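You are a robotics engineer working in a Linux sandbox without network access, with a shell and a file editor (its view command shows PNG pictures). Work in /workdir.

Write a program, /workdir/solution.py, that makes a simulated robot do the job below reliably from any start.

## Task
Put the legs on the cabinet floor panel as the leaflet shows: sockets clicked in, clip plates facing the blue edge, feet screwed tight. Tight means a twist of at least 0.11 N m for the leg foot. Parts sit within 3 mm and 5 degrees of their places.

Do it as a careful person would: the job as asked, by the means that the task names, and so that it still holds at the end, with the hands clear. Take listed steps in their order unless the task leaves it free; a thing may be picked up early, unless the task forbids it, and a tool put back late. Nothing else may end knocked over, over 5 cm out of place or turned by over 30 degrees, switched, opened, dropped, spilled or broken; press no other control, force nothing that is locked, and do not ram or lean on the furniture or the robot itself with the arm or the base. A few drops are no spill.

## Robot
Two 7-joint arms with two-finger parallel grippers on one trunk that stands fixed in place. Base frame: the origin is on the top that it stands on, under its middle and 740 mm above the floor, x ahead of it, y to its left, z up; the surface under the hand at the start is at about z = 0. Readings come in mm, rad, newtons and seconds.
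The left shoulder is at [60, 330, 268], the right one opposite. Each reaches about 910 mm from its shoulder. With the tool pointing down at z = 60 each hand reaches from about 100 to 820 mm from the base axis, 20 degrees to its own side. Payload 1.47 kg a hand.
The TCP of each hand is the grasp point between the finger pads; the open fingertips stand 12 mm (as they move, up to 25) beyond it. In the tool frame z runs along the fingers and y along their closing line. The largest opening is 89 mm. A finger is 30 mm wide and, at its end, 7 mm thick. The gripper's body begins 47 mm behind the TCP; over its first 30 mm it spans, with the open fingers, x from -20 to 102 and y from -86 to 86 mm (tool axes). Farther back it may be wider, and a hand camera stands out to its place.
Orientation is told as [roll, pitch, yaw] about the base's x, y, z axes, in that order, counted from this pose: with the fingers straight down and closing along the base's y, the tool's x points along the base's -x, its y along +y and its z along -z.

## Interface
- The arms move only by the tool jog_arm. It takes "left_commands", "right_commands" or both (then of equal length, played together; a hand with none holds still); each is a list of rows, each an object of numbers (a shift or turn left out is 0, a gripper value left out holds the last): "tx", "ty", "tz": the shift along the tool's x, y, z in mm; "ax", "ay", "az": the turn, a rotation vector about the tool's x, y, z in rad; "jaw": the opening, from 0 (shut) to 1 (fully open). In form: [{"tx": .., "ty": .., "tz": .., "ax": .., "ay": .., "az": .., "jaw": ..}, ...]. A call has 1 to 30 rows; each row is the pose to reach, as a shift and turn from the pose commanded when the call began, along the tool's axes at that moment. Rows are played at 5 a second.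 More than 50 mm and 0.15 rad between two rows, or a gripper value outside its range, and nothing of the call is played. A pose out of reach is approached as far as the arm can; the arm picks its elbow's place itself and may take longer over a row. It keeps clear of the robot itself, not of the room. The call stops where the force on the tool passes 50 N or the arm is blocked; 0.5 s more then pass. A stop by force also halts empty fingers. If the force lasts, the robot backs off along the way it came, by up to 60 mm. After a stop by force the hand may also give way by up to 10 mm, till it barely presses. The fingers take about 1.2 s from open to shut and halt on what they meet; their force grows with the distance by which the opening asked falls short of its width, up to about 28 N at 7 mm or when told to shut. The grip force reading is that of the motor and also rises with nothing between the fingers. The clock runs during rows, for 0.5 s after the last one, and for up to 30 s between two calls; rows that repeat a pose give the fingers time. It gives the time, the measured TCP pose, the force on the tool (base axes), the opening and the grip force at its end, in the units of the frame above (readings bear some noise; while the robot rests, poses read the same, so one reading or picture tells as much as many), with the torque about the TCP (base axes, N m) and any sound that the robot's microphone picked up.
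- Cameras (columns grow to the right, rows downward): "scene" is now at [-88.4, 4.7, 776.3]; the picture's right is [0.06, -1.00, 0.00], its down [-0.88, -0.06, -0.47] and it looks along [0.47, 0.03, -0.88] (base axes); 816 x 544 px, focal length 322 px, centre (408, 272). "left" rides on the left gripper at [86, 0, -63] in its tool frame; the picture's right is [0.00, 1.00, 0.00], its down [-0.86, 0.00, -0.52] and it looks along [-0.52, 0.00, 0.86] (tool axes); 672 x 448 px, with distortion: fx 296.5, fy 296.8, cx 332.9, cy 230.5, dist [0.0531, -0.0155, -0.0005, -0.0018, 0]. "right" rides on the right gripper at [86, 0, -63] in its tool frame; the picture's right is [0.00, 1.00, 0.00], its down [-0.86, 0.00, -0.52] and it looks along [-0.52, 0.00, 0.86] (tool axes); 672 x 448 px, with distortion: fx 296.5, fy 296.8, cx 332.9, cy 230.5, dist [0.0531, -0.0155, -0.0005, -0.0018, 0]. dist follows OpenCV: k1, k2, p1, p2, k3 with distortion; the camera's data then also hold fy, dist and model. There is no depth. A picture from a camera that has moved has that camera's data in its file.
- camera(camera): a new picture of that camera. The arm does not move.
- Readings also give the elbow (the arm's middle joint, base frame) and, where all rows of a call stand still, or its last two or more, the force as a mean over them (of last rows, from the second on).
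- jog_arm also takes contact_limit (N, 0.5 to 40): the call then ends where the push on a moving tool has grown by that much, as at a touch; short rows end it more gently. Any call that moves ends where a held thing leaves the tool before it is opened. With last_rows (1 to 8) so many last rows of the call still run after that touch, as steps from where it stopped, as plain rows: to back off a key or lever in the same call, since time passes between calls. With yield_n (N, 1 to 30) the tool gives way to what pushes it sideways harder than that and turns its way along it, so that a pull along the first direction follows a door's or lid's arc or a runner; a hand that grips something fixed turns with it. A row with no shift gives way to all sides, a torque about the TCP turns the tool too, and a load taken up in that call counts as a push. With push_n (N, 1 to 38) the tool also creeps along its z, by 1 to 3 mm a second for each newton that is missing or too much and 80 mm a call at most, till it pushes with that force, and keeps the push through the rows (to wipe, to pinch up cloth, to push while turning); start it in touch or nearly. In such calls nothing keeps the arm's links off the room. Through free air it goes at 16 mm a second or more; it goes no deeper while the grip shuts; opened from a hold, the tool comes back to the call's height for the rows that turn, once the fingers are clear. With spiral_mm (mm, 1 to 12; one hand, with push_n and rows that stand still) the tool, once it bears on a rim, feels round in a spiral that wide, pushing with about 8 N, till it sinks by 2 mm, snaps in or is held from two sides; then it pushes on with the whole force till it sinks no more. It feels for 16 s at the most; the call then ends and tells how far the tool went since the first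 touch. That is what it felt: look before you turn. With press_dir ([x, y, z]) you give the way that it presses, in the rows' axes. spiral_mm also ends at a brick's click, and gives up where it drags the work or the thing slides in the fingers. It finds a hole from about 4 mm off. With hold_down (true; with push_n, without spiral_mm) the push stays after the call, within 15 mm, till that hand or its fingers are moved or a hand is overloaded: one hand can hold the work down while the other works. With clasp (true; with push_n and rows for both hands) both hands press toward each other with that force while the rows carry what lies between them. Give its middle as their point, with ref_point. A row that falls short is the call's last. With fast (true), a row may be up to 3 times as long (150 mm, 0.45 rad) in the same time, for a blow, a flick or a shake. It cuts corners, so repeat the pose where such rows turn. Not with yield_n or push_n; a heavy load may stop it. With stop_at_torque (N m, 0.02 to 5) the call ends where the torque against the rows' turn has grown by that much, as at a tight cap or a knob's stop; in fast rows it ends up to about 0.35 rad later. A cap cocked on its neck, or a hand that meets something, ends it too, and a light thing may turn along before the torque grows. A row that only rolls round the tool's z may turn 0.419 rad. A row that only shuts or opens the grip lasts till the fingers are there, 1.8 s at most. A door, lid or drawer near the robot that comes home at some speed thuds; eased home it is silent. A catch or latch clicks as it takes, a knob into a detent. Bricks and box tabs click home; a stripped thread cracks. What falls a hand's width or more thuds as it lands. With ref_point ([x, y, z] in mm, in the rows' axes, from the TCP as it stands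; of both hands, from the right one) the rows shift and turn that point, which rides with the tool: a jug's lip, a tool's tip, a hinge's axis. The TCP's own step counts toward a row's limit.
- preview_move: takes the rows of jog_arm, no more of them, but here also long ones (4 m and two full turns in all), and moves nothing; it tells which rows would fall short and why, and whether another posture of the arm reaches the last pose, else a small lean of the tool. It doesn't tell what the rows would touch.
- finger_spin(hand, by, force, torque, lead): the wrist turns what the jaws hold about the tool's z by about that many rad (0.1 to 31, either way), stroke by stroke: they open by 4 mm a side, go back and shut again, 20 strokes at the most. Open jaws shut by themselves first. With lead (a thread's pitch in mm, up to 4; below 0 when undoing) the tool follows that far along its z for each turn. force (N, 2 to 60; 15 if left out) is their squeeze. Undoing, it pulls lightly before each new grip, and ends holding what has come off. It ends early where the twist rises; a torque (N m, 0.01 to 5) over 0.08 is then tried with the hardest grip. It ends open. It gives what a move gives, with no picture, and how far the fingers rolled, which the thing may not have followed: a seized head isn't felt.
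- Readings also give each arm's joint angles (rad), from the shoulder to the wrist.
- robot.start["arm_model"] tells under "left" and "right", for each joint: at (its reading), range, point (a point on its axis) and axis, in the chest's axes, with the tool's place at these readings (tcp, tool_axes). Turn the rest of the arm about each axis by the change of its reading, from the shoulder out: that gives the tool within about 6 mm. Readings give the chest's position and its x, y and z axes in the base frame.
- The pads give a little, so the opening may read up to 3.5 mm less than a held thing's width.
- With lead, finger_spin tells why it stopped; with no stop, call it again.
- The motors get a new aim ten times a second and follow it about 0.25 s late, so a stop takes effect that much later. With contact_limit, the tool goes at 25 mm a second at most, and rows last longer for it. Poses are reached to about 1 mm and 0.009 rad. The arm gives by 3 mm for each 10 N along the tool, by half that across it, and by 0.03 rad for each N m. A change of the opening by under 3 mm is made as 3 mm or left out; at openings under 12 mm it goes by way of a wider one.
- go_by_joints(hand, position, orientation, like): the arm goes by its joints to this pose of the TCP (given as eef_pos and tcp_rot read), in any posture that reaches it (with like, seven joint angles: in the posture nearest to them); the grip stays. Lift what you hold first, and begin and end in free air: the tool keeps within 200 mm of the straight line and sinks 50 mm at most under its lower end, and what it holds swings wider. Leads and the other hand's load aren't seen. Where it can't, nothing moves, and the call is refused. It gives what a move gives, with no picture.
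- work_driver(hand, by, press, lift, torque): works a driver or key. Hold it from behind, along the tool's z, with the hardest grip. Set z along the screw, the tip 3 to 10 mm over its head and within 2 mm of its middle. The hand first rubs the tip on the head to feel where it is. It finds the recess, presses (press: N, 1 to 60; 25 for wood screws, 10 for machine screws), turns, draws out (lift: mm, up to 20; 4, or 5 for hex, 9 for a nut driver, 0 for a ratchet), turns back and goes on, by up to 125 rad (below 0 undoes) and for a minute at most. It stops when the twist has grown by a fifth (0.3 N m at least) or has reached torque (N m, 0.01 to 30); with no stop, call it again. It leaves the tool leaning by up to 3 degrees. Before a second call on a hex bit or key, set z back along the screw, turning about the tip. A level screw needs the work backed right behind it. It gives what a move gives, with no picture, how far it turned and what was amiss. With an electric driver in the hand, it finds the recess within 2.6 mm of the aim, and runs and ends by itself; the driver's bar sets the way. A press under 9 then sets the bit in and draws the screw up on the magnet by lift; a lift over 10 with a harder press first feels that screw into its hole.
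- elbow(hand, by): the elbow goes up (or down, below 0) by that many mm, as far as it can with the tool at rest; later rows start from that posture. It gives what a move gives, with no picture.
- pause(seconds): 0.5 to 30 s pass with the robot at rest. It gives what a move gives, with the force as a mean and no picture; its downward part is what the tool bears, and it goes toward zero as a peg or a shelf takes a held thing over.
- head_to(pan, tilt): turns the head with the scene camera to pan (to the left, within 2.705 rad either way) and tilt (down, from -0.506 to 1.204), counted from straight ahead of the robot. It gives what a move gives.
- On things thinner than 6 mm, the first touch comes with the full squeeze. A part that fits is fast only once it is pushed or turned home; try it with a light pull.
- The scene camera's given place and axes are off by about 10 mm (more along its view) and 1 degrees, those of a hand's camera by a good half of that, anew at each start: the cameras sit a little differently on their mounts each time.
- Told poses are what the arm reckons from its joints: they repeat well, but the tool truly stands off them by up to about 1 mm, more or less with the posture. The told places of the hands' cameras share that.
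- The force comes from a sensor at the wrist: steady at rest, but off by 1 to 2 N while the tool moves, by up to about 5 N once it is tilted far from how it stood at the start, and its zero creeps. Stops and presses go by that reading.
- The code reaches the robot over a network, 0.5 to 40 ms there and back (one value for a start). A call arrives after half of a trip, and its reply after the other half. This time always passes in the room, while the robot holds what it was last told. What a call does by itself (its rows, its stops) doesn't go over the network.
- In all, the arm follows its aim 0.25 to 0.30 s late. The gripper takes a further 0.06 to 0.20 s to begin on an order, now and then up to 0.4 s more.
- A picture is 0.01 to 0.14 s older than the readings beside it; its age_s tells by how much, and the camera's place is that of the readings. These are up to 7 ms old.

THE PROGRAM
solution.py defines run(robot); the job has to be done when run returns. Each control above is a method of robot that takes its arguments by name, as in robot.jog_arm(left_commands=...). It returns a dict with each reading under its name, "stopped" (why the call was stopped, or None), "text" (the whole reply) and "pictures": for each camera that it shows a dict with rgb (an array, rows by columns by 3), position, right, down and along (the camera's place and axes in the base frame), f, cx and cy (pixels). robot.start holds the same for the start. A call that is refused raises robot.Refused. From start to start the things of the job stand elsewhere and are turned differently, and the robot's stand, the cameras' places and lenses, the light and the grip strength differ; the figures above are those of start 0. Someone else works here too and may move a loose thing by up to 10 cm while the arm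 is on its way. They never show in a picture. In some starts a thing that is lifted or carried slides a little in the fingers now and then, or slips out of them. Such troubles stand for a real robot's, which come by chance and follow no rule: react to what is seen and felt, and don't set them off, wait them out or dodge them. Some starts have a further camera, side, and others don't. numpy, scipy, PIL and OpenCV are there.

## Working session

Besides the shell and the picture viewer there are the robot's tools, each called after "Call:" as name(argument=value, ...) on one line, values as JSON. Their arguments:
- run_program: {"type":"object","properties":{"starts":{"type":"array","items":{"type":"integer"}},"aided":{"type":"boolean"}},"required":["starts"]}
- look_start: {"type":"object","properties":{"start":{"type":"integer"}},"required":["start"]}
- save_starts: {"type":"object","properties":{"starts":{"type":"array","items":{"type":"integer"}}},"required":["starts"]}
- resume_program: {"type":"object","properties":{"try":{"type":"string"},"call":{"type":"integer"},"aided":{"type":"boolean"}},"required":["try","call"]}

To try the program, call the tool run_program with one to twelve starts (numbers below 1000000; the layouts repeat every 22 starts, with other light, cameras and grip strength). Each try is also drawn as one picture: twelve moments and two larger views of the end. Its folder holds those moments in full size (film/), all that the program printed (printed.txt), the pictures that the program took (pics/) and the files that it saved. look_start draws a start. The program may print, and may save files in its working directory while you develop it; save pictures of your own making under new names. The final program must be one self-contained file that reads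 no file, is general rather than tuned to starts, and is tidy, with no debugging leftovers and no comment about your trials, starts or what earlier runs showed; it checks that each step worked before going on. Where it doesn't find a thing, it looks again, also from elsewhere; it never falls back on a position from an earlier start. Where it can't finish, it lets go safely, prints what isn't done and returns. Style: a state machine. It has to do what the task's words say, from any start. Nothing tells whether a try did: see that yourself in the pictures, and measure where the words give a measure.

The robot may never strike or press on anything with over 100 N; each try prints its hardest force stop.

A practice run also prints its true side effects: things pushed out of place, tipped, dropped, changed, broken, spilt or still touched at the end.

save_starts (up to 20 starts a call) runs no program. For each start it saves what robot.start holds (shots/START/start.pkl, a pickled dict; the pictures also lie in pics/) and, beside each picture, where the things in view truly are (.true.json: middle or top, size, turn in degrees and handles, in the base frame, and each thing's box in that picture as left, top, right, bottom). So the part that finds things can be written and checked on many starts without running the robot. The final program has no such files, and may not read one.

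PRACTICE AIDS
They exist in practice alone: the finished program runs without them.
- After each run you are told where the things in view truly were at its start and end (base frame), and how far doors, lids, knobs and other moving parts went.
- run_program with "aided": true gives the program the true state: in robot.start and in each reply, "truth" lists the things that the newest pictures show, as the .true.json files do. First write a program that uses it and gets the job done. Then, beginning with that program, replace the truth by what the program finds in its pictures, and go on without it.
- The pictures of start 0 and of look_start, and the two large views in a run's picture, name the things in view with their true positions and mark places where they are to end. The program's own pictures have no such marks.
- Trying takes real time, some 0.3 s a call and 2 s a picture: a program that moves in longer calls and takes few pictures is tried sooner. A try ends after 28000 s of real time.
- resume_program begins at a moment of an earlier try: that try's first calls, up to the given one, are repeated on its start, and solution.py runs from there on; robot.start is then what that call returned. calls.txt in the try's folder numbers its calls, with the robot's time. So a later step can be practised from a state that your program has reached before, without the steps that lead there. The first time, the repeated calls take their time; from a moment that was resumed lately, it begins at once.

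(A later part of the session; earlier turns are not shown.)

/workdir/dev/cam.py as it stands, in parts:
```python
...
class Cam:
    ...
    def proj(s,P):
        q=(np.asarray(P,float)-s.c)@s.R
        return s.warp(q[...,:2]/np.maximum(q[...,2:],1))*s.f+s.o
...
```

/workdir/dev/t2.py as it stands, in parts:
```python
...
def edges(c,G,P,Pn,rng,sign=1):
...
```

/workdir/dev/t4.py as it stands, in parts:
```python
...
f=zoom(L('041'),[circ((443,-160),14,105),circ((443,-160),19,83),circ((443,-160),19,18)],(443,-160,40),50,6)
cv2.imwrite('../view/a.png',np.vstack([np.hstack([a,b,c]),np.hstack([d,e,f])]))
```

```bash
cd /workdir; cat > dev/data.py <<'E'
import glob,pickle,json,cv2,numpy as np
KIND={'cabinet leg':'leg','leg socket':'socket','leg foot':'foot','toe kick clip':'clip','leaflet':'leaflet'}
def loadpic(f):
    p=json.load(open(f[:-4]+'.json')); p['rgb']=cv2.imread(f)[:,:,::-1].copy(); return p
def survey_runs(): return sorted(glob.glob('/workdir/runs/01[678]_start*'),key=lambda d:int(d.split('start')[-1])%22)
def load(d,tags=None):
    log=pickle.load(open(d+'/log.pkl','rb'))
    fs=[f for f in sorted(glob.glob(d+'/pics/*.png')) if '/000_' not in f]
    assert len(fs)==len(log),(d,len(fs),len(log))
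    tr={}
    for f,l in zip(fs,log):
        l['file']=f
        if tags is None or l['tag'] in tags: l['pic']=loadpic(f)
        for t in l['truth'] or []: tr[t['name'],tuple(t['centre'])]=dict(t,kind=KIND[t['name']])
    return [l for l in log if 'pic' in l],list(tr.values())
E
python3 - <<'E'
import sys; sys.path.insert(0,'dev')
from cam import *; import data
for d in data.survey_runs():
    L,T=data.load(d,['top0','top-35','vert0'])
    lf=[t for t in T if t['kind']=='leaflet'][0]; a=np.radians(lf['yaw']+90); pc=np.array(lf['centre'][:2])-241*np.array([np.cos(a),np.sin(a)])
    for h in ('left','right'):
        S={k:[] for k in('table','panel','foot','socket','clip','leg')}
        for l in L:
            if l['hand']!=h: continue
            c=Cam(l['pic']); im=cv2.GaussianBlur(l['pic']['rgb'],(0,0),.7)
            def add(k,P):
                for u,v in c.proj(np.atleast_2d(P)):
                    if 5<u<667 and 5<v<300: S[k].append(im[int(v),int(u)])
            rs=np.random.RandomState(0)
            add('panel',np.c_[pc+rs.uniform(-90,90,(50,2)),np.full(50,19)])
            for t in T:
                if t['kind'] in('foot','socket','leg'):
                    add(t['kind'],np.r_[t['centre'][:2],{'foot':38,'socket':30,'leg':55}[t['kind']]])
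                    add('table',np.c_[t['centre'][:2]+rs.uniform(-90,90,(20,2)),np.zeros(20)])
        o=''
        for k in('table','panel','foot','socket'):
            if S[k]:
                m=np.median(S[k],0); o+=f' {k} {m.astype(int)} {np.log(m[0]/m[2]):.2f} {np.log(m[1]/np.sqrt(m[0]*m[2])):+.2f}|'
        print(d[-2:],h[0],o)
E
```

```text
44 l  table [129 104  82] 0.45 +0.01| panel [206 182 146] 0.34 +0.05| foot [140 139 145] -0.04 -0.02| socket [9 8 8] 0.12 -0.06|
44 r  table [125  96  71] 0.57 +0.02| panel [194 166 130] 0.40 +0.04| foot [119 113 114] 0.04 -0.03| socket [20 19 18] 0.10 +0.00|
t1 l  table [110  86  64] 0.54 +0.02| panel [171 147 113] 0.41 +0.06| foot [102 100 102] 0.00 -0.02| socket [3 3 2] 0.18 +0.09|
t1 r  table [110  86  67] 0.50 +0.00| panel [173 150 115] 0.41 +0.06| foot [117 113 115] 0.02 -0.03| socket [31 29 29] 0.07 -0.03|
46 l  table [119 101  82] 0.38 +0.02| panel [161 146 119] 0.30 +0.05| foot [120 126 135] -0.11 -0.01| socket [21 21 23] -0.09 -0.05|
46 r  table [130 110  88] 0.39 +0.03| panel [203 188 155] 0.27 +0.06| foot [121 128 138] -0.13 -0.01| socket [38 39 41] -0.08 -0.01|
t3 l  table [102  87  71] 0.36 +0.03| panel [174 161 132] 0.28 +0.06| foot [82 87 93] -0.13 -0.01| socket [7 7 6] 0.07 +0.04|
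t3 r  table [123 103  81] 0.41 +0.03| panel [194 180 151] 0.25 +0.05| foot [111 118 125] -0.12 +0.00| socket [19 20 21] -0.07 +0.01|
48 l  table [90 73 58] 0.44 +0.01| panel [142 126 102] 0.33 +0.05| foot [ 92  93 100] -0.08 -0.03| socket [7 6 7] 0.00 -0.15|
48 r  table [96 80 65] 0.39 +0.01| panel [150 136 109] 0.32 +0.06| foot [ 94  99 106] -0.11 -0.01| socket [10 10 10] 0.00 +0.00|
49 l  table [98 82 66] 0.40 +0.02| panel [179 162 133] 0.30 +0.05| foot [102 105 112] -0.09 -0.02| socket [27 26 27] 0.00 -0.06|
49 r  table [69 57 43] 0.47 +0.05| panel [99 90 70] 0.35 +0.08| foot [64 67 71] -0.10 -0.01| socket [6 6 7] -0.15 -0.08|
50 l  table [110  89  69] 0.47 +0.02| panel [178 160 128] 0.33 +0.06| foot [102 103 107] -0.05 -0.01| socket [17 16 17] -0.03 -0.08|
50 r  table [122 101  79] 0.44 +0.03| panel [187 164 127] 0.39 +0.07| foot [101 102 105] -0.04 -0.01| socket [24 24 24] 0.00 +0.00|
51 l  table [87 71 57] 0.42 +0.01| panel [150 133 109] 0.32 +0.04| foot [83 83 89] -0.07 -0.03| socket [4 4 4] 0.00 +0.00|
51 r  table [100  82  66] 0.42 +0.01| panel [142 130 110] 0.26 +0.04| foot [ 92  95 105] -0.13 -0.03| socket [14 14 16] -0.13 -0.07|
52 l  table [106  89  69] 0.43 +0.04| panel [170 153 119] 0.36 +0.08| foot [93 95 97] -0.04 +0.00| socket [7 7 7] 0.00 +0.00|
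52 r  table [98 80 62] 0.46 +0.03| panel [153 136 107] 0.36 +0.06| foot [89 91 95] -0.07 -0.01| socket [27 27 27] 0.02 +0.01|
53 l  table [131 113  90] 0.38 +0.04| panel [162 151 118] 0.32 +0.09| foot [123 133 140] -0.13 +0.01| socket [13 14 15] -0.14 +0.04|
53 r  table [117  94  74] 0.46 +0.01| panel [174 152 118] 0.39 +0.06| foot [92 91 95] -0.03 -0.03| socket [21 20 21] 0.00 -0.05|
54 l  table [116 100  77] 0.41 +0.05| panel [196 182 145] 0.30 +0.08| foot [114 121 124] -0.08 +0.02| socket [ 9 10  9] -0.05 +0.13|
54 r  table [146 123  94] 0.44 +0.05| panel [191 176 140] 0.31 +0.07| foot [135 140 144] -0.06 +0.00| socket [51 52 52] -0.02 +0.01|
11 l  table [95 81 66] 0.36 +0.03| panel [178 162 130] 0.31 +0.06| foot [86 90 95] -0.10 -0.00| socket [16 16 17] -0.09 -0.01|
11 r  table [109  88  70] 0.44 +0.01| panel [143 127 101] 0.35 +0.06| foot [90 92 98] -0.09 -0.02| socket [33 33 35] -0.06 -0.03|
56 l  table [105  92  75] 0.34 +0.04| panel [131 122 100] 0.27 +0.07| foot [ 99 106 117] -0.17 -0.02| socket [10 11 13] -0.25 -0.03|
56 r  table [141 118  97] 0.37 +0.01| panel [192 177 145] 0.28 +0.06| foot [131 139 149] -0.13 -0.01| socket [60 61 64] -0.06 -0.01|
13 l  table [84 68 55] 0.43 -0.00| panel [184 166 143] 0.25 +0.02| foot [82 83 92] -0.12 -0.04| socket [2 3 3] -0.41 +0.20|
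13 r  table [106  89  74] 0.36 +0.00| panel [180 165 139] 0.26 +0.04| foot [124 130 141] -0.13 -0.02| socket [4 3 5] -0.22 -0.40|
58 l  table [117  90  64] 0.60 +0.04| panel [201 168 123] 0.49 +0.07| foot [110 104 100] 0.09 -0.01| socket [6 6 5] 0.18 +0.09|
58 r  table [137 111  85] 0.48 +0.03| panel [159 143 110] 0.37 +0.08| foot [129 131 134] -0.04 -0.00| socket [39 40 39] 0.00 +0.03|
59 l  table [93 73 56] 0.51 +0.01| panel [150 131 105] 0.36 +0.05| foot [84 84 87] -0.04 -0.02| socket [4 3 3] 0.13 -0.07|
59 r  table [113  87  67] 0.52 -0.00| panel [174 149 114] 0.43 +0.05| foot [111 108 109] 0.02 -0.02| socket [7 6 6] 0.15 -0.08|
60 l  table [108  87  70] 0.43 +0.00| panel [181 162 131] 0.32 +0.05| foot [ 96  98 106] -0.09 -0.03| socket [10  9 10] -0.05 -0.08|
60 r  table [124  95  73] 0.53 -0.00| panel [205 175 140] 0.38 +0.03| foot [115 110 114] 0.01 -0.04| socket [36 34 33] 0.09 -0.01|
61 l  table [94 76 60] 0.45 +0.01| panel [163 147 118] 0.32 +0.06| foot [ 93  95 100] -0.07 -0.02| socket [6 6 6] -0.08 -0.04|
61 r  table [97 82 68] 0.36 +0.01| panel [141 130 106] 0.29 +0.06| foot [ 90  96 105] -0.15 -0.01| socket [31 33 35] -0.11 -0.01|
62 l  table [101  91  76] 0.28 +0.04| panel [178 173 147] 0.19 +0.07| foot [113 127 140] -0.21 +0.01| socket [10 11 13] -0.25 -0.03|
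62 r  table [132 115  94] 0.34 +0.03| panel [194 185 154] 0.23 +0.07| foot [136 147 158] -0.15 +0.00| socket [7 8 9] -0.25 +0.01|
63 l  table [94 78 62] 0.42 +0.02| panel [152 140 114] 0.29 +0.06| foot [ 91  94 100] -0.09 -0.01| socket [6 6 7] -0.15 -0.08|
63 r  table [105  86  68] 0.43 +0.02| panel [158 142 115] 0.32 +0.05| foot [ 94  97 103] -0.09 -0.01| socket [13 13 14] -0.07 -0.04|
64 l  table [110  87  66] 0.51 +0.02| panel [187 165 133] 0.34 +0.05| foot [111 111 113] -0.02 -0.01| socket [6 5 5] 0.17 -0.08|
64 r  table [109  86  66] 0.50 +0.01| panel [159 139 108] 0.39 +0.06| foot [96 95 98] -0.02 -0.02| socket [25 24 24] 0.04 -0.02|
65 l  table [109  89  66] 0.50 +0.05| panel [174 154 117] 0.40 +0.08| foot [107 108 107] 0.00 +0.01| socket [5 4 5] 0.00 -0.11|
65 r  table [105  86  61] 0.53 +0.07| panel [148 134  99] 0.40 +0.10| foot [91 95 91] -0.01 +0.04| socket [20 20 18] 0.08 +0.04|
```

```bash
mkdir -p /workdir/src; cd /workdir; cat > src/a_head.py <<'E'
"""Fit the levelling legs to the cabinet floor panel.

The hand cameras find the panel, calibrate themselves on it and find the loose parts. A state
machine then takes the parts in the leaflet's order (sockets, legs, clips, feet): it looks at a
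part closely, picks it, measures how it lies in the fingers, sets it in by feel and checks the
result. Lengths are in mm, angles in rad, poses are 4 x 4 matrices in the base frame.
"""
from dataclasses import dataclass, field

import cv2
import numpy as np
from scipy.ndimage import map_coordinates
from scipy.optimize import least_squares
from scipy.spatial.transform import Rotation

# ------------------------------------------------------------------------------------ geometry

HANDS = ("left", "right")
UP = np.array([0.0, 0.0, 1.0])
TOOL_DOWN = np.diag([-1.0, 1.0, -1.0])
QUARTER = np.pi / 2
DEG = np.pi / 180


def rot_y(angle):
    c, s = np.cos(angle), np.sin(angle)
    return np.array([[c, 0, s], [0, 1.0, 0], [-s, 0, c]])


def rot_z(angle):
    c, s = np.cos(angle), np.sin(angle)
    return np.array([[c, -s, 0], [s, c, 0], [0, 0, 1.0]])


def turn(vector):
    return cv2.Rodrigues(np.asarray(vector, float))[0]


def turn_vector(axes):
    return Rotation.from_matrix(axes).as_rotvec()


def frame(place=(0, 0, 0), axes=np.eye(3)):
    pose = np.eye(4)
    pose[:3, :3], pose[:3, 3] = axes, place
    return pose


def inverse(pose):
    return frame(-pose[:3, :3].T @ pose[:3, 3], pose[:3, :3].T)


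def apply(pose, points):
    return np.asarray(points, float) @ pose[:3, :3].T + pose[:3, 3]


def shifted(pose, offset):
    return frame(pose[:3, 3] + offset, pose[:3, :3])


def heading(vector):
    return np.arctan2(vector[1], vector[0])


def yaw_of(pose):
    return heading(pose[:3, 0])


def tilt_of(pose):
    return np.arccos(np.clip(pose[2, 2], -1, 1))


def wrap(angle, period=2 * np.pi):
    return (angle + period / 2) % period - period / 2


def unit(vector):
    return vector / np.maximum(np.linalg.norm(vector, axis=-1, keepdims=True), 1e-9)


def flat_distance(a, b):
    return np.hypot(a[0] - b[0], a[1] - b[1])


def circle(radius, height, count=40):
    angles = np.linspace(0, 2 * np.pi, count, endpoint=False)
    return np.stack([radius * np.cos(angles), radius * np.sin(angles), np.full(count, height)], 1)


def rings(*profile):
    """Corners of a convex solid of revolution, given as (radius, height) pairs."""
    return np.vstack([circle(radius, height) for radius, height in profile])


def block(xs, ys, zs):
    return np.array([[x, y, z] for x in xs for y in ys for z in zs], float)


def ring_sectors(inner, outer, height, span, count):
    """Convex pieces of a C-shaped ring whose gap faces -x."""
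    angles = np.linspace(-span, span, count + 1)
    return [np.array([[r * np.cos(a), r * np.sin(a), z] for a in pair for r in (inner, outer) for z in (0, height)])
            for pair in zip(angles, angles[1:])]


E
cat > src/b_things.py <<'E'
# ---------------------------------------------------------------------------------- the things

PANEL_HALF = np.array([140.0, 200.0])
PANEL_TOP = 19.0
HOLE_RADIUS = 17.5
# Panel frame: x runs from the blue edge to the back. The two front holes come first.
HOLES = np.array([[-85.0, 140.0], [-85.0, -140.0], [85.0, 140.0], [85.0, -140.0]])


@dataclass
class Kind:
    """A sort of part. Its frame has the origin in the middle of its underside."""
    name: str
    count: int
    pieces: list      # convex pieces of its shape
    layers: list      # (radius, height) of discs that lie inside it
    dark: bool
    radius: float
    height: float


SOCKET = Kind("socket", 4, [rings((17.2, 0), (17.2, 10.5)), rings((29, 10.5), (29, 15.5)), rings((23, 15.5), (23, 35))],
              [(27, 13), (21, 34)], True, 29, 35)
LEG = Kind("leg", 4, [block((-12.5, 12.5), (-12.5, 12.5), (0, 18)), rings((19, 18), (19, 78), (15, 82)),
                      rings((14, 82), (14, 105))], [(11, 4), (17, 20), (17, 76), (12, 103)], True, 19, 105)
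CLIP = Kind("clip", 2, ring_sectors(20, 24, 20, 135 * DEG, 12) + [block((23, 31), (-6, 6), (0, 20)),
                                                                block((31, 35), (-25, 25), (0, 20))],
            [(24, 18)], False, 30, 20)
FOOT = Kind("foot", 4, [rings((20, 0), (20, 26)), rings((26.6, 26), (26.6, 38))], [(24, 38)], False, 27, 38)
KINDS = (SOCKET, LEG, CLIP, FOOT)


def finger_reach(opening):
    """How far the fingertips stand beyond the TCP."""
    return np.sqrt(55.0 ** 2 - (opening / 2 - 8.9) ** 2) - 30.0


def finger_pieces(opening):
    """Convex pieces of the fingers and their links, in the tool frame."""
    pad, tip = opening / 2, finger_reach(opening)
    elbow_y, elbow_z = 56 + 0.35 * opening, tip - 73 - 0.08 * opening
    pieces = []
    for side in (1, -1):
        pieces.append(block((-15, 15), (side * pad, side * (pad + 7)), (tip - 10, tip)))
        pieces.append(block((-16, 16), (side * pad, side * (pad + 15)), (tip - 45, tip - 9)))
        pieces.append(np.vstack([block((-17, 17), (side * pad, side * (pad + 19)), (tip - 40,)),
                                 block((-17, 17), (side * max(pad - 16, 0), side * elbow_y), (elbow_z,))]))
    return pieces


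E
cat > src/c_view.py <<'E'
# ------------------------------------------------------------------------------------ pictures

@dataclass
class Eye:
    """What has been learnt about one hand camera."""
    mount: np.ndarray = field(default_factory=lambda: np.zeros(6))   # shift and turn from the told place
    gain: np.ndarray = field(default_factory=lambda: np.full(3, 1 / 150))   # brings the panel to PANEL_COLOUR


PANEL_COLOUR = np.array([1.17, 1.04, 0.82])


def ramp(values, low, high):
    return np.clip((values - low) / (high - low), 0, 1)


def sample(image, pixels, outside=0.0):
    return map_coordinates(image, [pixels[..., 1], pixels[..., 0]], order=1, cval=outside)


def paint(mask, pixels, value=1):
    """Fill the convex hull of the pixels."""
    hull = cv2.convexHull(np.round(np.clip(pixels, -4000, 4000) * 16).astype(np.int32))
    cv2.fillConvexPoly(mask, hull, value, shift=4)


class View:
    """A picture of a hand camera with its geometry and its colour classes."""

    def __init__(self, picture, eye, tool, opening):
        self.rgb, self.eye, self.tool, self.opening = picture["rgb"], eye, tool, opening
        u, _, v = np.linalg.svd(np.array([picture["right"], picture["down"], picture["along"]]).T)
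        self.told = frame(picture["position"], u @ v)
        self.focal = np.array([picture["f"], picture.get("fy", picture["f"])])
        self.middle = np.array([picture["cx"], picture["cy"]])
        self.lens = picture.get("dist", (0, 0, 0, 0, 0))
        self.refresh()

    def aim(self, mount):
        pose = self.told @ frame(mount[:3], turn(mount[3:6]))
        self.centre, self.axes = pose[:3, 3], pose[:3, :3]
        return self

    def refresh(self):
        """Take over the eye's present calibration."""
        self.aim(self.eye.mount)
        image = cv2.GaussianBlur(self.rgb.astype(np.float32), (0, 0), 0.6) * self.eye.gain.astype(np.float32)
        self.bright = image.mean(2)
        self.warm = image[..., 0] - image[..., 2]
        self.pale = image[..., 2] - 2 * self.warm
        self.wood = ramp(cv2.GaussianBlur(self.warm, (0, 0), 0.8) / (self.bright + 0.08), 0.11, 0.23)
        weight = cv2.blur(self.wood, (61, 61)) + 0.03
        tone = self.bright * weight / (cv2.blur(self.wood * np.minimum(self.bright, 0.7), (61, 61)) + 0.03 * 0.55)
        self.light = (1 - self.wood) * ramp(tone, 0.5, 0.75)
        self.dark = 1 - self.wood - self.light
        self.fingers = self.cover([apply(self.tool, piece) for piece in finger_pieces(self.opening)], 4)

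    def distort(self, plane):
        k1, k2, p1, p2, k3 = self.lens
        x, y = plane[..., 0], plane[..., 1]
        rr = np.minimum(x * x + y * y, 2.6)
        scale = 1 + rr * (k1 + rr * (k2 + rr * k3))
        return np.stack([x * scale + 2 * p1 * x * y + p2 * (rr + 2 * x * x),
                         y * scale + p1 * (rr + 2 * y * y) + 2 * p2 * x * y], -1)

    def project(self, points):
        local = (points - self.centre) @ self.axes
        return self.distort(local[..., :2] / np.maximum(local[..., 2:], 1)) * self.focal + self.middle

    def on_level(self, pixels, height):
        """Where the rays of these pixels meet a level plane."""
        bent = (pixels - self.middle) / self.focal
        plane = bent.copy()
        for _ in range(5):
            plane += bent - self.distort(plane)
        rays = np.concatenate([plane, np.ones_like(plane[..., :1])], -1) @ self.axes.T
        return self.centre + rays * (height - self.centre[2]) / np.minimum(rays[..., 2:], -1e-3)

    def cover(self, pieces, margin=0):
        """Mask of the pixels that these convex pieces cover."""
        mask = np.zeros(self.bright.shape, np.uint8)
        for piece in pieces:
            ahead = piece[(piece - self.centre) @ self.axes[:, 2] > 15]
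            if len(ahead) > 2:
                paint(mask, self.project(ahead))
        return cv2.dilate(mask, np.ones((2 * margin + 1,) * 2, np.uint8)) if margin else mask

    def shows(self, pixels, hidden=None):
        """Which of the pixels lie in the picture and are not hidden."""
        rows, columns = self.bright.shape
        u, v = np.round(pixels[..., 0]).astype(int), np.round(pixels[..., 1]).astype(int)
        inside = (u >= 4) & (u < columns - 4) & (v >= 4) & (v < rows - 4)
        hidden = self.fingers if hidden is None else hidden
        return inside & (hidden[np.clip(v, 0, rows - 1), np.clip(u, 0, columns - 1)] == 0)

    def find_edges(self, image, pixels, normals, reach):
        """For each pixel, the offset along its normal at which the image rises most, and that rise."""
        steps = np.arange(-reach - 1, reach + 1.01, 0.5)
        along = np.stack([-normals[:, 1], normals[:, 0]], 1)[:, None]
        line = pixels[:, None] + normals[:, None] * steps[:, None]
        profile = sum(sample(image, line + along * k) for k in (-1, 0, 1)) / 3
        rise, steps = profile[:, 4:] - profile[:, :-4], steps[2:-2]
        peak = (rise * (1 - 0.4 * (steps / reach) ** 2)).argmax(1)
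        top = rise[np.arange(len(peak)), peak]
        weight = np.clip(rise - 0.7 * top[:, None], 0, None) * (np.abs(steps - steps[peak, None]) < 2.1)
        offsets = (weight * steps).sum(1) / np.maximum(weight.sum(1), 1e-9)
        return offsets, np.where((peak > 0) & (peak < len(steps) - 1), top, 0.0)


class Grid:
    """A square patch of the table top, cut into cells."""

    def __init__(self, middle, half, cell):
        steps = np.arange(-half, half + cell / 2, cell)
        self.cell = cell
        self.points = np.stack(np.meshgrid(middle[0] + steps, middle[1] + steps, [0.0], indexing="ij"), -1)[:, :, 0]

    def read(self, view, image, height, hidden=None):
        """The image as it lies on a level plane, and where it is seen."""
        pixels = view.project(self.points + UP * height).astype(np.float32)
        return cv2.remap(image, pixels, None, cv2.INTER_LINEAR), view.shows(pixels, hidden).astype(np.float32)


E
cat > src/d_panel.py <<'E'
# ----------------------------------------------------------------------------------- the panel

def search_panel(views):
    """Rough pose of the bright wooden rectangle in these views, and how well it stands out."""
    grid = Grid((350, 0), 500, 5)
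    total, seen = 0, 1e-3
    for view in views:
        table = np.median(view.bright[view.wood > 0.5]) if (view.wood > 0.5).any() else 1.0
        value, shown = grid.read(view, view.wood * ramp(view.bright / min(table, 0.62), 1.0, 1.5), PANEL_TOP)
        total, seen = total + value * shown, seen + shown
    shade = ((total - 0.45 * seen) / np.maximum(seen, 1)).astype(np.float32)
    offsets = Grid((0, 0), 290, 5).points
    best = (-1.0, None)
    for yaw in np.arange(-90, 90, 2) * DEG:
        beyond = (np.abs(offsets @ rot_z(yaw))[..., :2] - PANEL_HALF).max(-1)
        inside, around = beyond < 0, (beyond > 0) & (beyond < 40)
        score = cv2.filter2D(shade, -1, inside / inside.sum() - around / around.sum(), borderType=cv2.BORDER_CONSTANT)
        cell = np.unravel_index(score.argmax(), score.shape)
        if score[cell] > best[0]:
            best = (score[cell], frame(grid.points[cell], rot_z(yaw)))
    return best[1], best[0]


def panel_outline():
    """Points on the holes' rims and the panel's edges, their normals into the wood, and which are edges."""
    points = [circle(HOLE_RADIUS, PANEL_TOP, 32) + (*hole, 0) for hole in HOLES]
    normals = [circle(1, 0, 32)] * 4
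    long_side = np.linspace(-190, 190, 36)
    short_side = np.r_[np.linspace(-132, -36, 12), np.linspace(36, 132, 12)]
    for sign in (-1, 1):
        points += [block([sign * PANEL_HALF[0]], long_side, [PANEL_TOP]), block(short_side, [sign * PANEL_HALF[1]], [PANEL_TOP])]
        normals += [np.tile([-sign, 0, 0], (36, 1)), np.tile([0, -sign, 0], (24, 1))]
    points = np.vstack(points)
    return points, np.vstack(normals), np.arange(len(points)) >= 4 * 32


PANEL_POINTS, PANEL_NORMALS, PANEL_EDGE = panel_outline()


def match_panel(view, panel, reach, hidden=None):
    """Indices of the outline points that the view shows, the pixels found for them, and their normals."""
    points, inward = apply(panel, PANEL_POINTS), PANEL_NORMALS @ panel[:3, :3].T
    pixels = view.project(points)
    along = unit(view.project(points + np.cross(UP, inward)) - pixels)
    normals = np.stack([-along[:, 1], along[:, 0]], 1)
    normals *= np.sign(((view.project(points + inward) - pixels) * normals).sum(1))[:, None]
    side_face_seen = PANEL_EDGE & (((view.centre - points) * inward).sum(1) < -10)
    use = np.flatnonzero(view.shows(pixels, hidden) & ~side_face_seen & (np.linalg.norm(points - view.centre, axis=1) < 640))
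    offsets, rise = view.find_edges(view.bright, pixels[use], normals[use], reach)
    good = rise > 0.04
    return use[good], (pixels[use] + normals[use] * offsets[:, None])[good], normals[use][good]


def calibrate(views, panel):
    """Fit the panel's pose and the cameras' mounts to the panel's outline.

    Gives the panel's pose and the share of the outline points found that agree with the fit."""
    eyes = list({id(view.eye): view.eye for view in views}.values())
    slots = [3 + 6 * [id(eye) for eye in eyes].index(id(view.eye)) for view in views]
    values = np.concatenate([panel[:2, 3], [yaw_of(panel)]] + [eye.mount for eye in eyes])
    spread = np.tile([6, 6, 6, 0.012, 0.012, 0.012], len(eyes))

    def pose_of(v):
        return frame((v[0], v[1], 0), rot_z(v[2]))

    def misses(v, matches):
        points = apply(pose_of(v), PANEL_POINTS)
        return np.concatenate([((view.aim(v[slot:slot + 6]).project(points[use]) - found) * normals).sum(1)
                               for view, slot, (use, found, normals) in zip(views, slots, matches)] + [v[3:] / spread])

    for reach in (16, 10, 5, 3, 2.5):
        matches = [match_panel(view.aim(values[slot:slot + 6]), pose_of(values), reach) for view, slot in zip(views, slots)]
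        fit = least_squares(misses, values, args=(matches,), loss="cauchy", f_scale=reach / 6, x_scale="jac", max_nfev=10)
        values = fit.x
    for index, eye in enumerate(eyes):
        eye.mount = values[3 + 6 * index:9 + 6 * index]
    panel = pose_of(values)
    spots = apply(panel, block(np.linspace(-100, 100, 12), np.linspace(-100, 100, 12), [PANEL_TOP]))
    for eye in eyes:
        colours = []
        for view in (view for view in views if view.eye is eye):
            pixels = view.aim(eye.mount).project(spots)
            u, v = np.round(pixels[view.shows(pixels)]).astype(int).T
            colours.append(view.rgb[v, u])
        if len(np.vstack(colours)) > 30:
            eye.gain = PANEL_COLOUR / np.vstack(colours).mean(0)
    for view in views:
        view.refresh()
    return panel, np.mean(np.abs(fit.fun) < 1)


def face_blue_edge(views, panel):
    """The panel's pose, turned if need be so that its blue edge lies at -x."""
    warmth = {}
    for sign in (-1, 1):
        strip = apply(panel, block(sign * (PANEL_HALF[0] + np.arange(0, 4.1, 0.5)), np.linspace(-170, 170, 60), [PANEL_TOP]))
        values = []
        for view in views:
            pixels = view.project(strip).reshape(-1, 60, 2)
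            shown = view.shows(pixels).all(0)
            if shown.sum() > 10:
                values.append(np.median(sample(view.warm, pixels[:, shown]), 1).min())
        warmth[sign] = min(values, default=np.inf)
    return panel if warmth[-1] <= warmth[1] else panel @ frame(axes=rot_z(np.pi))


E
cat > dev/sv.py <<'E'
import sys,glob,types,time,numpy as np,cv2,pickle
sys.path.insert(0,'/workdir/dev')
import data
np.set_printoptions(suppress=True,linewidth=200,precision=2)
S=types.ModuleType('S'); sys.modules['S']=S
exec(compile(''.join(open(f).read() for f in sorted(glob.glob('/workdir/src/*.py'))),'solution.py','exec'),S.__dict__)
def tool(st,h): return S.frame(st[h+'_eef_pos'],S.Rotation.from_euler('xyz',st[h+'_tcp_rot']).as_matrix()@S.TOOL_DOWN)
def views(L,eyes):
    out=[]
    for l in L:
        h=l['hand']; v=S.View(l['pic'],eyes[h],tool(l['st'],h),l['st'][h+'_opening']); v.tag=l['tag']; v.hand=h; v.file=l['file']; out.append(v)
    return out
E
cat > dev/t5.py <<'E'
from sv import *
res={}
for d in data.survey_runs():
    L,T=data.load(d); eyes={h:S.Eye() for h in S.HANDS}; V=views(L,eyes)
    t=time.time(); P,sc=S.search_panel([v for v in V if v.tag in('top0','top-35')]); t1=time.time()
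    Pa,ok=S.calibrate([v for v in V if v.tag in('top0','top-35','top35')],P); ma=[eyes[h].mount.copy() for h in S.HANDS]
    Pb,ok2=S.calibrate(V,Pa); t2=time.time()
    Pf=S.face_blue_edge(V,Pb)
    lf=[t for t in T if t['kind']=='leaflet'][0]
    print(d[-2:],f'{sc:.2f} {ok:.2f} {ok2:.2f}',P[:2,3],Pa[:2,3],Pb[:2,3],f'{S.yaw_of(Pf)/S.DEG:.2f} leaf',S.apply(S.inverse(Pf),lf['centre'])[:2].round(),round(lf['yaw']+90-S.yaw_of(Pf)/S.DEG),[np.r_[eyes[h].mount[:3],eyes[h].mount[3:]/S.DEG].round(1) for h in S.HANDS],f'{t1-t:.1f} {t2-t1:.1f}')
    res[d]=dict(panel=Pf,eyes={h:(e.mount,e.gain) for h,e in eyes.items()})
pickle.dump(res,open('/workdir/dev/cal.pkl','wb'))
E
cd dev; python3 t5.py
```

```text
44 0.82 1.00 0.90 [355.  65.] [359.68  70.77] [359.9   70.06] 0.04 leaf [241.  38.] 0 [array([-4.1, -2.5, -1.3, -0.2, -0.2, -0.3]), array([  3.2,  -0.2, -10.6,   0.1,  -0.5,  -0.5])] 0.3 1.2
t1 0.76 1.00 0.99 [360. -30.] [359.49 -30.38] [359.48 -29.75] 0.01 leaf [262. -39.] -4 [array([ 2. , -1.9,  0.4,  0.4, -0. ,  1.2]), array([ 0.6,  3.4, -4.9, -0.1, -0.5,  0.1])] 0.3 1.1
46 0.76 0.99 0.98 [315.  20.] [311.37  20.32] [310.19  20.53] 0.09 leaf [248. -20.] -1 [array([ 1.3,  1.5, 17.8,  0.1,  0.6,  0.3]), array([-3.1,  4.7,  6.1, -0.5, -0.5,  0. ])] 0.3 1.1
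t3 0.82 0.97 0.97 [360.  75.] [360.55  70.03] [360.13  70.74] 0.05 leaf [250.  26.] 3 [array([ 1.8, -0.5,  7.9,  0.1, -0. , -0. ]), array([-0.6, -0.2,  0.2, -0.6,  0.1, -0.6])] 0.3 1.0
48 0.75 1.00 0.99 [365. -25.] [359.58 -29.59] [360.15 -29.9 ] -179.99 leaf [-245.   25.] 179 [array([ 2.8,  2.1,  2.1, -0.1, -0.2,  0.9]), array([ 5. ,  0.3,  0.3, -0.7,  0.1, -0.1])] 0.3 0.9
49 0.72 1.00 0.98 [310. 125.] [309.69 119.75] [309.56 119.38] -0.02 leaf [264.   9.] 3 [array([ 2.7,  2.3, 17.3, -0.1,  0. ,  0.5]), array([ 0.8,  0.8, -2.5, -0.5,  0.8, -0. ])] 0.3 1.0
50 0.75 0.99 0.87 [355. -30.] [360.48 -30.47] [360.38 -30.93] -0.05 leaf [254. -10.] 3 [array([ -6.4,   1.5, -10.2,   0.7,  -0.1,  -0.2]), array([ 3. , -4.1, -7.6, -0.1, -0. ,  0.4])] 0.3 1.2
51 0.77 0.99 0.94 [360.  70.] [359.84  70.89] [359.95  70.35] -0.05 leaf [255.  18.] -2 [array([-5.7,  2.4,  8.8,  0. ,  0.3,  0.3]), array([ 0.4,  0.9,  2.8, -0.2,  0.5,  0. ])] 0.3 1.1
52 0.81 1.00 0.99 [360.  70.] [358.69  71.14] [359.6   70.26] 0.03 leaf [252. -20.] 2 [array([-3. ,  3.1,  9.8,  0.4,  0.9, -0.3]), array([ 0.6,  0. ,  4.8,  0.3, -0.4, -0.3])] 0.3 1.0
53 0.74 1.00 0.97 [315.  20.] [310.61  18.78] [311.11  19.65] -0.02 leaf [259.  -1.] 3 [array([ 2.2,  1. , -8.3,  0. ,  0.1,  0.5]), array([ 3.3, -0.6, -7.7, -0.2, -0. ,  0.1])] 0.3 1.0
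54 0.78 1.00 0.98 [365.  70.] [360.46  70.15] [360.62  69.86] 0.00 leaf [268.   0.] 0 [array([ 2.8,  5.6, -8.7,  0.3, -0.1, -0.1]), array([-4.7, -0.3, -4.9, -0. , -0. , -0.3])] 0.3 1.0
11 0.77 1.00 0.91 [260. 175.] [259.82 170.15] [259.82 169.47] 0.04 leaf [265. -39.] -3 [array([ 3.4, -1.2,  2.9,  0.1,  0.6,  0.6]), array([-0.3,  0.8, -1.6,  0.5, -0.8,  0.3])] 0.3 1.2
56 0.61 1.00 0.92 [315.  20.] [309.67  19.79] [310.    20.52] -0.01 leaf [268.  21.] 1 [array([ 3. ,  1.4,  3.6, -0.3,  0.2, -0.1]), array([-0.4,  0.8,  3.6,  0. , -0.5, -0.1])] 0.3 1.2
13 0.82 1.00 0.97 [ 340. -120.] [ 345.96 -120.8 ] [ 346.14 -120.47] 44.97 leaf [251.  -1.] 3 [array([-0.7, -6.4, -2. , -0.4, -0.1,  0.1]), array([-1.1,  0.2, -3.8,  0.7,  0.2, -0.4])] 0.3 1.0
58 0.69 0.98 0.92 [310. 125.] [311.09 120.15] [310.8  120.16] 179.98 leaf [-251.  -11.] -180 [array([ 3. ,  5. , -4.5,  0.2,  0.3, -0.3]), array([-3.4,  1.8, -5.6,  0.3,  0.6, -0.3])] 0.3 1.1
59 0.76 1.00 0.98 [360. -25.] [360.25 -31.13] [359.94 -29.84] 0.02 leaf [258. -68.] -2 [array([ 2.1,  4. ,  6.8,  0.4,  0.3, -0.3]), array([ 5.9, -2.5, -6.1, -0.4,  0.1,  0.5])] 0.3 0.9
60 0.83 0.99 0.96 [320. 120.] [310.03 120.7 ] [309.3 121.1] 0.15 leaf [270. -48.] 0 [array([ 0.5, 10.5, -7. , -0.4,  0.2,  0.2]), array([ 0.3,  4.4,  9.3, -0.2, -0.6, -0.3])] 0.3 1.0
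61 0.72 1.00 0.96 [365.  65.] [359.22  68.75] [359.59  69.84] -179.99 leaf [-240.   16.] 180 [array([-3.8,  5.5,  9.3, -0.2, -0. ,  0.3]), array([-4.1, -1.2, -4.5, -0.1,  0.3,  0.3])] 0.3 1.0
62 0.56 1.00 0.87 [260. 120.] [259.4  120.44] [259.74 119.52] -0.08 leaf [247. -39.] 0 [array([ 2.3,  1.4, -0.6, -0.3, -0.2,  0.2]), array([ 7.2,  0.5, -6.2, -0.7, -0.1,  0.1])] 0.3 1.2
63 0.79 1.00 0.96 [360.  75.] [360.31  69.42] [359.74  69.81] -0.09 leaf [267.  -7.] -1 [array([0.7, 7.6, 6.1, 0.5, 0.6, 0.1]), array([-1. , -0.7, -2.1,  0.1,  0.4,  0.4])] 0.3 1.2
64 0.78 1.00 0.89 [355. -30.] [360.04 -30.54] [360.34 -30.38] -0.02 leaf [270.   5.] 1 [array([ 0.9, -0.1, -6.8,  0.9,  0.6,  0.1]), array([-1.4, -1.2, -6.4, -0. , -0.1, -0. ])] 0.3 1.2
65 0.75 1.00 0.97 [355.  70.] [358.99  70.43] [359.77  70.41] -0.02 leaf [257.  -4.] 4 [array([ 1.4,  0.2, -6.5,  0. , -0.4, -0.2]), array([ 7.6, -5.6, -6.9, -0. ,  0.3, -0.3])] 0.3 0.9
```

```bash
cd /workdir/dev; cat > t6.py <<'E'
from sv import *
from scipy.optimize import least_squares
C=pickle.load(open('cal.pkl','rb')); tiles=[]
for d in data.survey_runs()[::2]:
    L,T=data.load(d); eyes={h:S.Eye(*C[d]['eyes'][h]) for h in S.HANDS}; V=views(L,eyes); P=C[d]['panel']
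    if abs(S.yaw_of(P))>2: P=P@S.frame(axes=S.rot_z(np.pi))
    for h in S.HANDS:
        W=[v for v in V if v.hand==h and (v.tag[:3] in('cal','ver','top','par'))]
        M=[S.match_panel(v,P,3) for v in W]; W=[v for v,m in zip(W,M) if len(m[0])>60]; M=[m for m in M if len(m[0])>60]
        f0=W[0].focal.copy(); c0=W[0].middle.copy(); l0=np.array(W[0].lens)
        grp=np.r_[np.zeros(128,int),np.repeat([1,2,3,4],[36,24,36,24])]
        def res(p,mode):
            Q=S.frame((p[0],p[1],p[17] if mode>1 else 0),S.rot_z(p[2])); pts=S.PANEL_POINTS-S.PANEL_NORMALS*(p[9:14][grp][:,None] if mode>0 else 0); pts=S.apply(Q,pts); r=[]
            for k,(v,(u,f,n)) in enumerate(zip(W,M)):
                v.focal=f0*(1+(p[14] if mode>1 else 0)); v.middle=c0+(p[15:17] if mode>1 else 0); v.lens=l0+np.r_[p[18] if mode>1 else 0,0,0,0,0]
                m=p[3:9]+(p[19+6*k:25+6*k] if mode>2 else 0)
                r.append(((v.aim(m).project(pts[u])-f)*n).sum(1))
            if mode>2: r.append(p[19:]/np.tile([.5,.5,.5,.002,.002,.002],len(W))*.5)
            r.append([p[10]-p[12]] if 0 else [0])
            return np.concatenate(r)
        p0=np.r_[P[:2,3],S.yaw_of(P),eyes[h].mount,np.zeros(10+6*len(W))]; o=''
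        for mode in(0,1,2,3):
            n=[9,14,19,len(p0)][mode]
            f=least_squares(lambda x:np.r_[res(np.r_[x,p0[n:]],mode),(x[10]-x[12])*0 if n>12 else 0,(x[11]-x[13])*9 if n>12 else 0,x[12]*9 if n>12 else 0],p0[:n],loss='cauchy',f_scale=.5,x_scale='jac',max_nfev=15)
            o+=f' {np.median(np.abs(f.fun)):.2f}'
            if mode==2: x2=f.x
        x=f.x
        print(d[-2:],h[0],len(W),o,'grow',x[9:14],f'f {x[14]*100:.2f}% c',x[15:17].round(1),f'z {x[17]:.1f} k1 {x[18]:.3f}','per-view sd',x[19:].reshape(-1,6).std(0)*[1,1,1,57,57,57])
        for v in W: v.focal=f0; v.middle=c0; v.lens=l0; v.aim(eyes[h].mount)
    v=[v for v in V if v.tag=='cal1'][0]; row=[]
    for sg in(-1,1):
        pts=S.apply(P,S.block(sg*np.arange(125,155,.25),np.arange(-30,30,.25),[19])); uv=v.project(pts).reshape(120,240,2).astype(np.float32)
        row.append(cv2.remap(v.rgb,uv,None,cv2.INTER_CUBIC)[:,:,::-1])
    tiles.append(np.vstack(row))
cv2.imwrite('../view/a.png',np.vstack([np.hstack(tiles[:5]),np.hstack(tiles[5:10])]))
E
python3 t6.py
```

```text
44 l 10  0.16 0.15 0.12 0.08 grow [-0.11  0.08  0.4   0.    0.22] f -0.02% c [-0.3 -0.7] z -1.4 k1 -0.000 per-view sd [0.06 0.12 0.1  0.04 0.03 0.02]
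44 r 8  0.38 0.36 0.28 0.07 grow [-0.3  -0.13  0.01 -0.04 -0.03] f -0.27% c [-0.4 -0.8] z 0.3 k1 -0.000 per-view sd [0.44 0.12 0.18 0.11 0.13 0.16]
46 l 9  0.16 0.14 0.13 0.10 grow [-0.15  0.1   0.34  0.2   0.33] f -0.01% c [-0.4 -0.2] z -0.6 k1 -0.000 per-view sd [0.12 0.15 0.16 0.03 0.03 0.02]
46 r 9  0.24 0.19 0.16 0.08 grow [-0.25 -0.02  0.13  0.05  0.12] f -0.04% c [-0.4 -0.4] z -1.0 k1 0.000 per-view sd [0.11 0.1  0.09 0.04 0.03 0.04]
48 l 8  0.18 0.14 0.14 0.08 grow [-0.25 -0.04  0.23  0.01  0.23] f 0.01% c [-0.4 -0.2] z -0.0 k1 -0.000 per-view sd [0.09 0.08 0.15 0.02 0.04 0.03]
48 r 10  0.18 0.15 0.14 0.08 grow [-0.21 -0.01  0.28  0.02  0.27] f -0.01% c [-0.4 -0.4] z -0.5 k1 0.000 per-view sd [0.13 0.11 0.13 0.02 0.04 0.03]
50 l 8  0.16 0.11 0.11 0.08 grow [-0.23 -0.16  0.09  0.02  0.03] f -0.04% c [-0.1 -0.3] z 0.3 k1 0.002 per-view sd [0.38 0.46 0.17 0.04 0.03 0.02]
50 r 10  0.19 0.15 0.13 0.07 grow [-0.3  -0.08  0.05  0.03  0.04] f 0.03% c [-0.4 -0.4] z -1.5 k1 -0.000 per-view sd [0.1  0.07 0.09 0.04 0.05 0.03]
52 l 11  0.20 0.17 0.15 0.09 grow [-0.09  0.2   0.32  0.25  0.32] f 0.04% c [-0.2 -0.4] z -0.2 k1 0.000 per-view sd [0.21 0.09 0.12 0.06 0.06 0.01]
52 r 8  0.19 0.16 0.14 0.07 grow [-0.3   0.01  0.03  0.01  0.04] f -0.02% c [-0.4 -0.5] z -1.0 k1 -0.000 per-view sd [0.09 0.03 0.13 0.08 0.06 0.03]
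54 l 10  0.17 0.14 0.13 0.08 grow [-0.19 -0.06  0.14  0.09  0.15] f 0.12% c [-0.3 -0.3] z -0.4 k1 0.001 per-view sd [0.08 0.1  0.1  0.02 0.02 0.01]
54 r 9  0.23 0.14 0.13 0.06 grow [-0.38 -0.24 -0.06 -0.01 -0.05] f -0.09% c [-0.3 -0.6] z -0.0 k1 0.001 per-view sd [0.1  0.09 0.11 0.05 0.04 0.03]
56 l 9  0.17 0.15 0.12 0.09 grow [-0.15  0.11  0.32  0.18  0.32] f 0.06% c [-0.4 -0.2] z 0.1 k1 0.000 per-view sd [0.1  0.14 0.12 0.03 0.02 0.02]
56 r 8  0.20 0.13 0.12 0.08 grow [-0.29 -0.07  0.07  0.02  0.08] f 0.16% c [-0.3 -0.2] z 0.1 k1 0.001 per-view sd [0.07 0.13 0.13 0.06 0.04 0.03]
58 l 11  0.25 0.22 0.18 0.06 grow [-0.32 -0.16  0.06 -0.01  0.07] f 0.05% c [-0.3 -0.2] z 0.8 k1 -0.000 per-view sd [0.11 0.09 0.27 0.09 0.06 0.05]
58 r 7  0.37 0.31 0.20 0.11 grow [-0.23 -0.08  0.24  0.26  0.23] f -0.09% c [-0.1 -0.1] z 0.0 k1 -0.000 per-view sd [0.24 0.16 0.41 0.04 0.07 0.07]
60 l 10  0.19 0.17 0.16 0.07 grow [-0.22 -0.02  0.16  0.04  0.14] f -0.17% c [-0.4 -0.6] z -1.9 k1 -0.000 per-view sd [0.14 0.14 0.13 0.07 0.06 0.05]
60 r 7  0.16 0.13 0.13 0.07 grow [-0.26 -0.07  0.08  0.02  0.05] f 0.03% c [-0.4 -0.5] z -0.5 k1 0.000 per-view sd [0.07 0.09 0.18 0.01 0.03 0.02]
62 l 10  0.18 0.13 0.12 0.06 grow [-0.3  -0.18  0.04 -0.01  0.03] f 0.10% c [-0.5 -0.2] z -0.7 k1 -0.001 per-view sd [0.11 0.11 0.12 0.05 0.05 0.04]
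62 r 7  0.17 0.14 0.15 0.15 grow [-0.12 -0.17  0.11  0.13  0.11] f 0.21% c [0.1 0. ] z -0.4 k1 -0.003 per-view sd [0.39 0.36 0.36 0.08 0.08 0.07]
64 l 8  0.18 0.11 0.09 0.06 grow [-0.33 -0.19 -0.01 -0.03 -0.01] f 0.00% c [-0.3 -0.4] z -0.6 k1 0.001 per-view sd [0.13 0.05 0.11 0.02 0.02 0.02]
64 r 10  0.21 0.13 0.10 0.06 grow [-0.37 -0.19  0.   -0.02 -0.01] f -0.06% c [-0.3 -0.5] z -0.4 k1 0.000 per-view sd [0.1  0.07 0.1  0.03 0.03 0.02]
```

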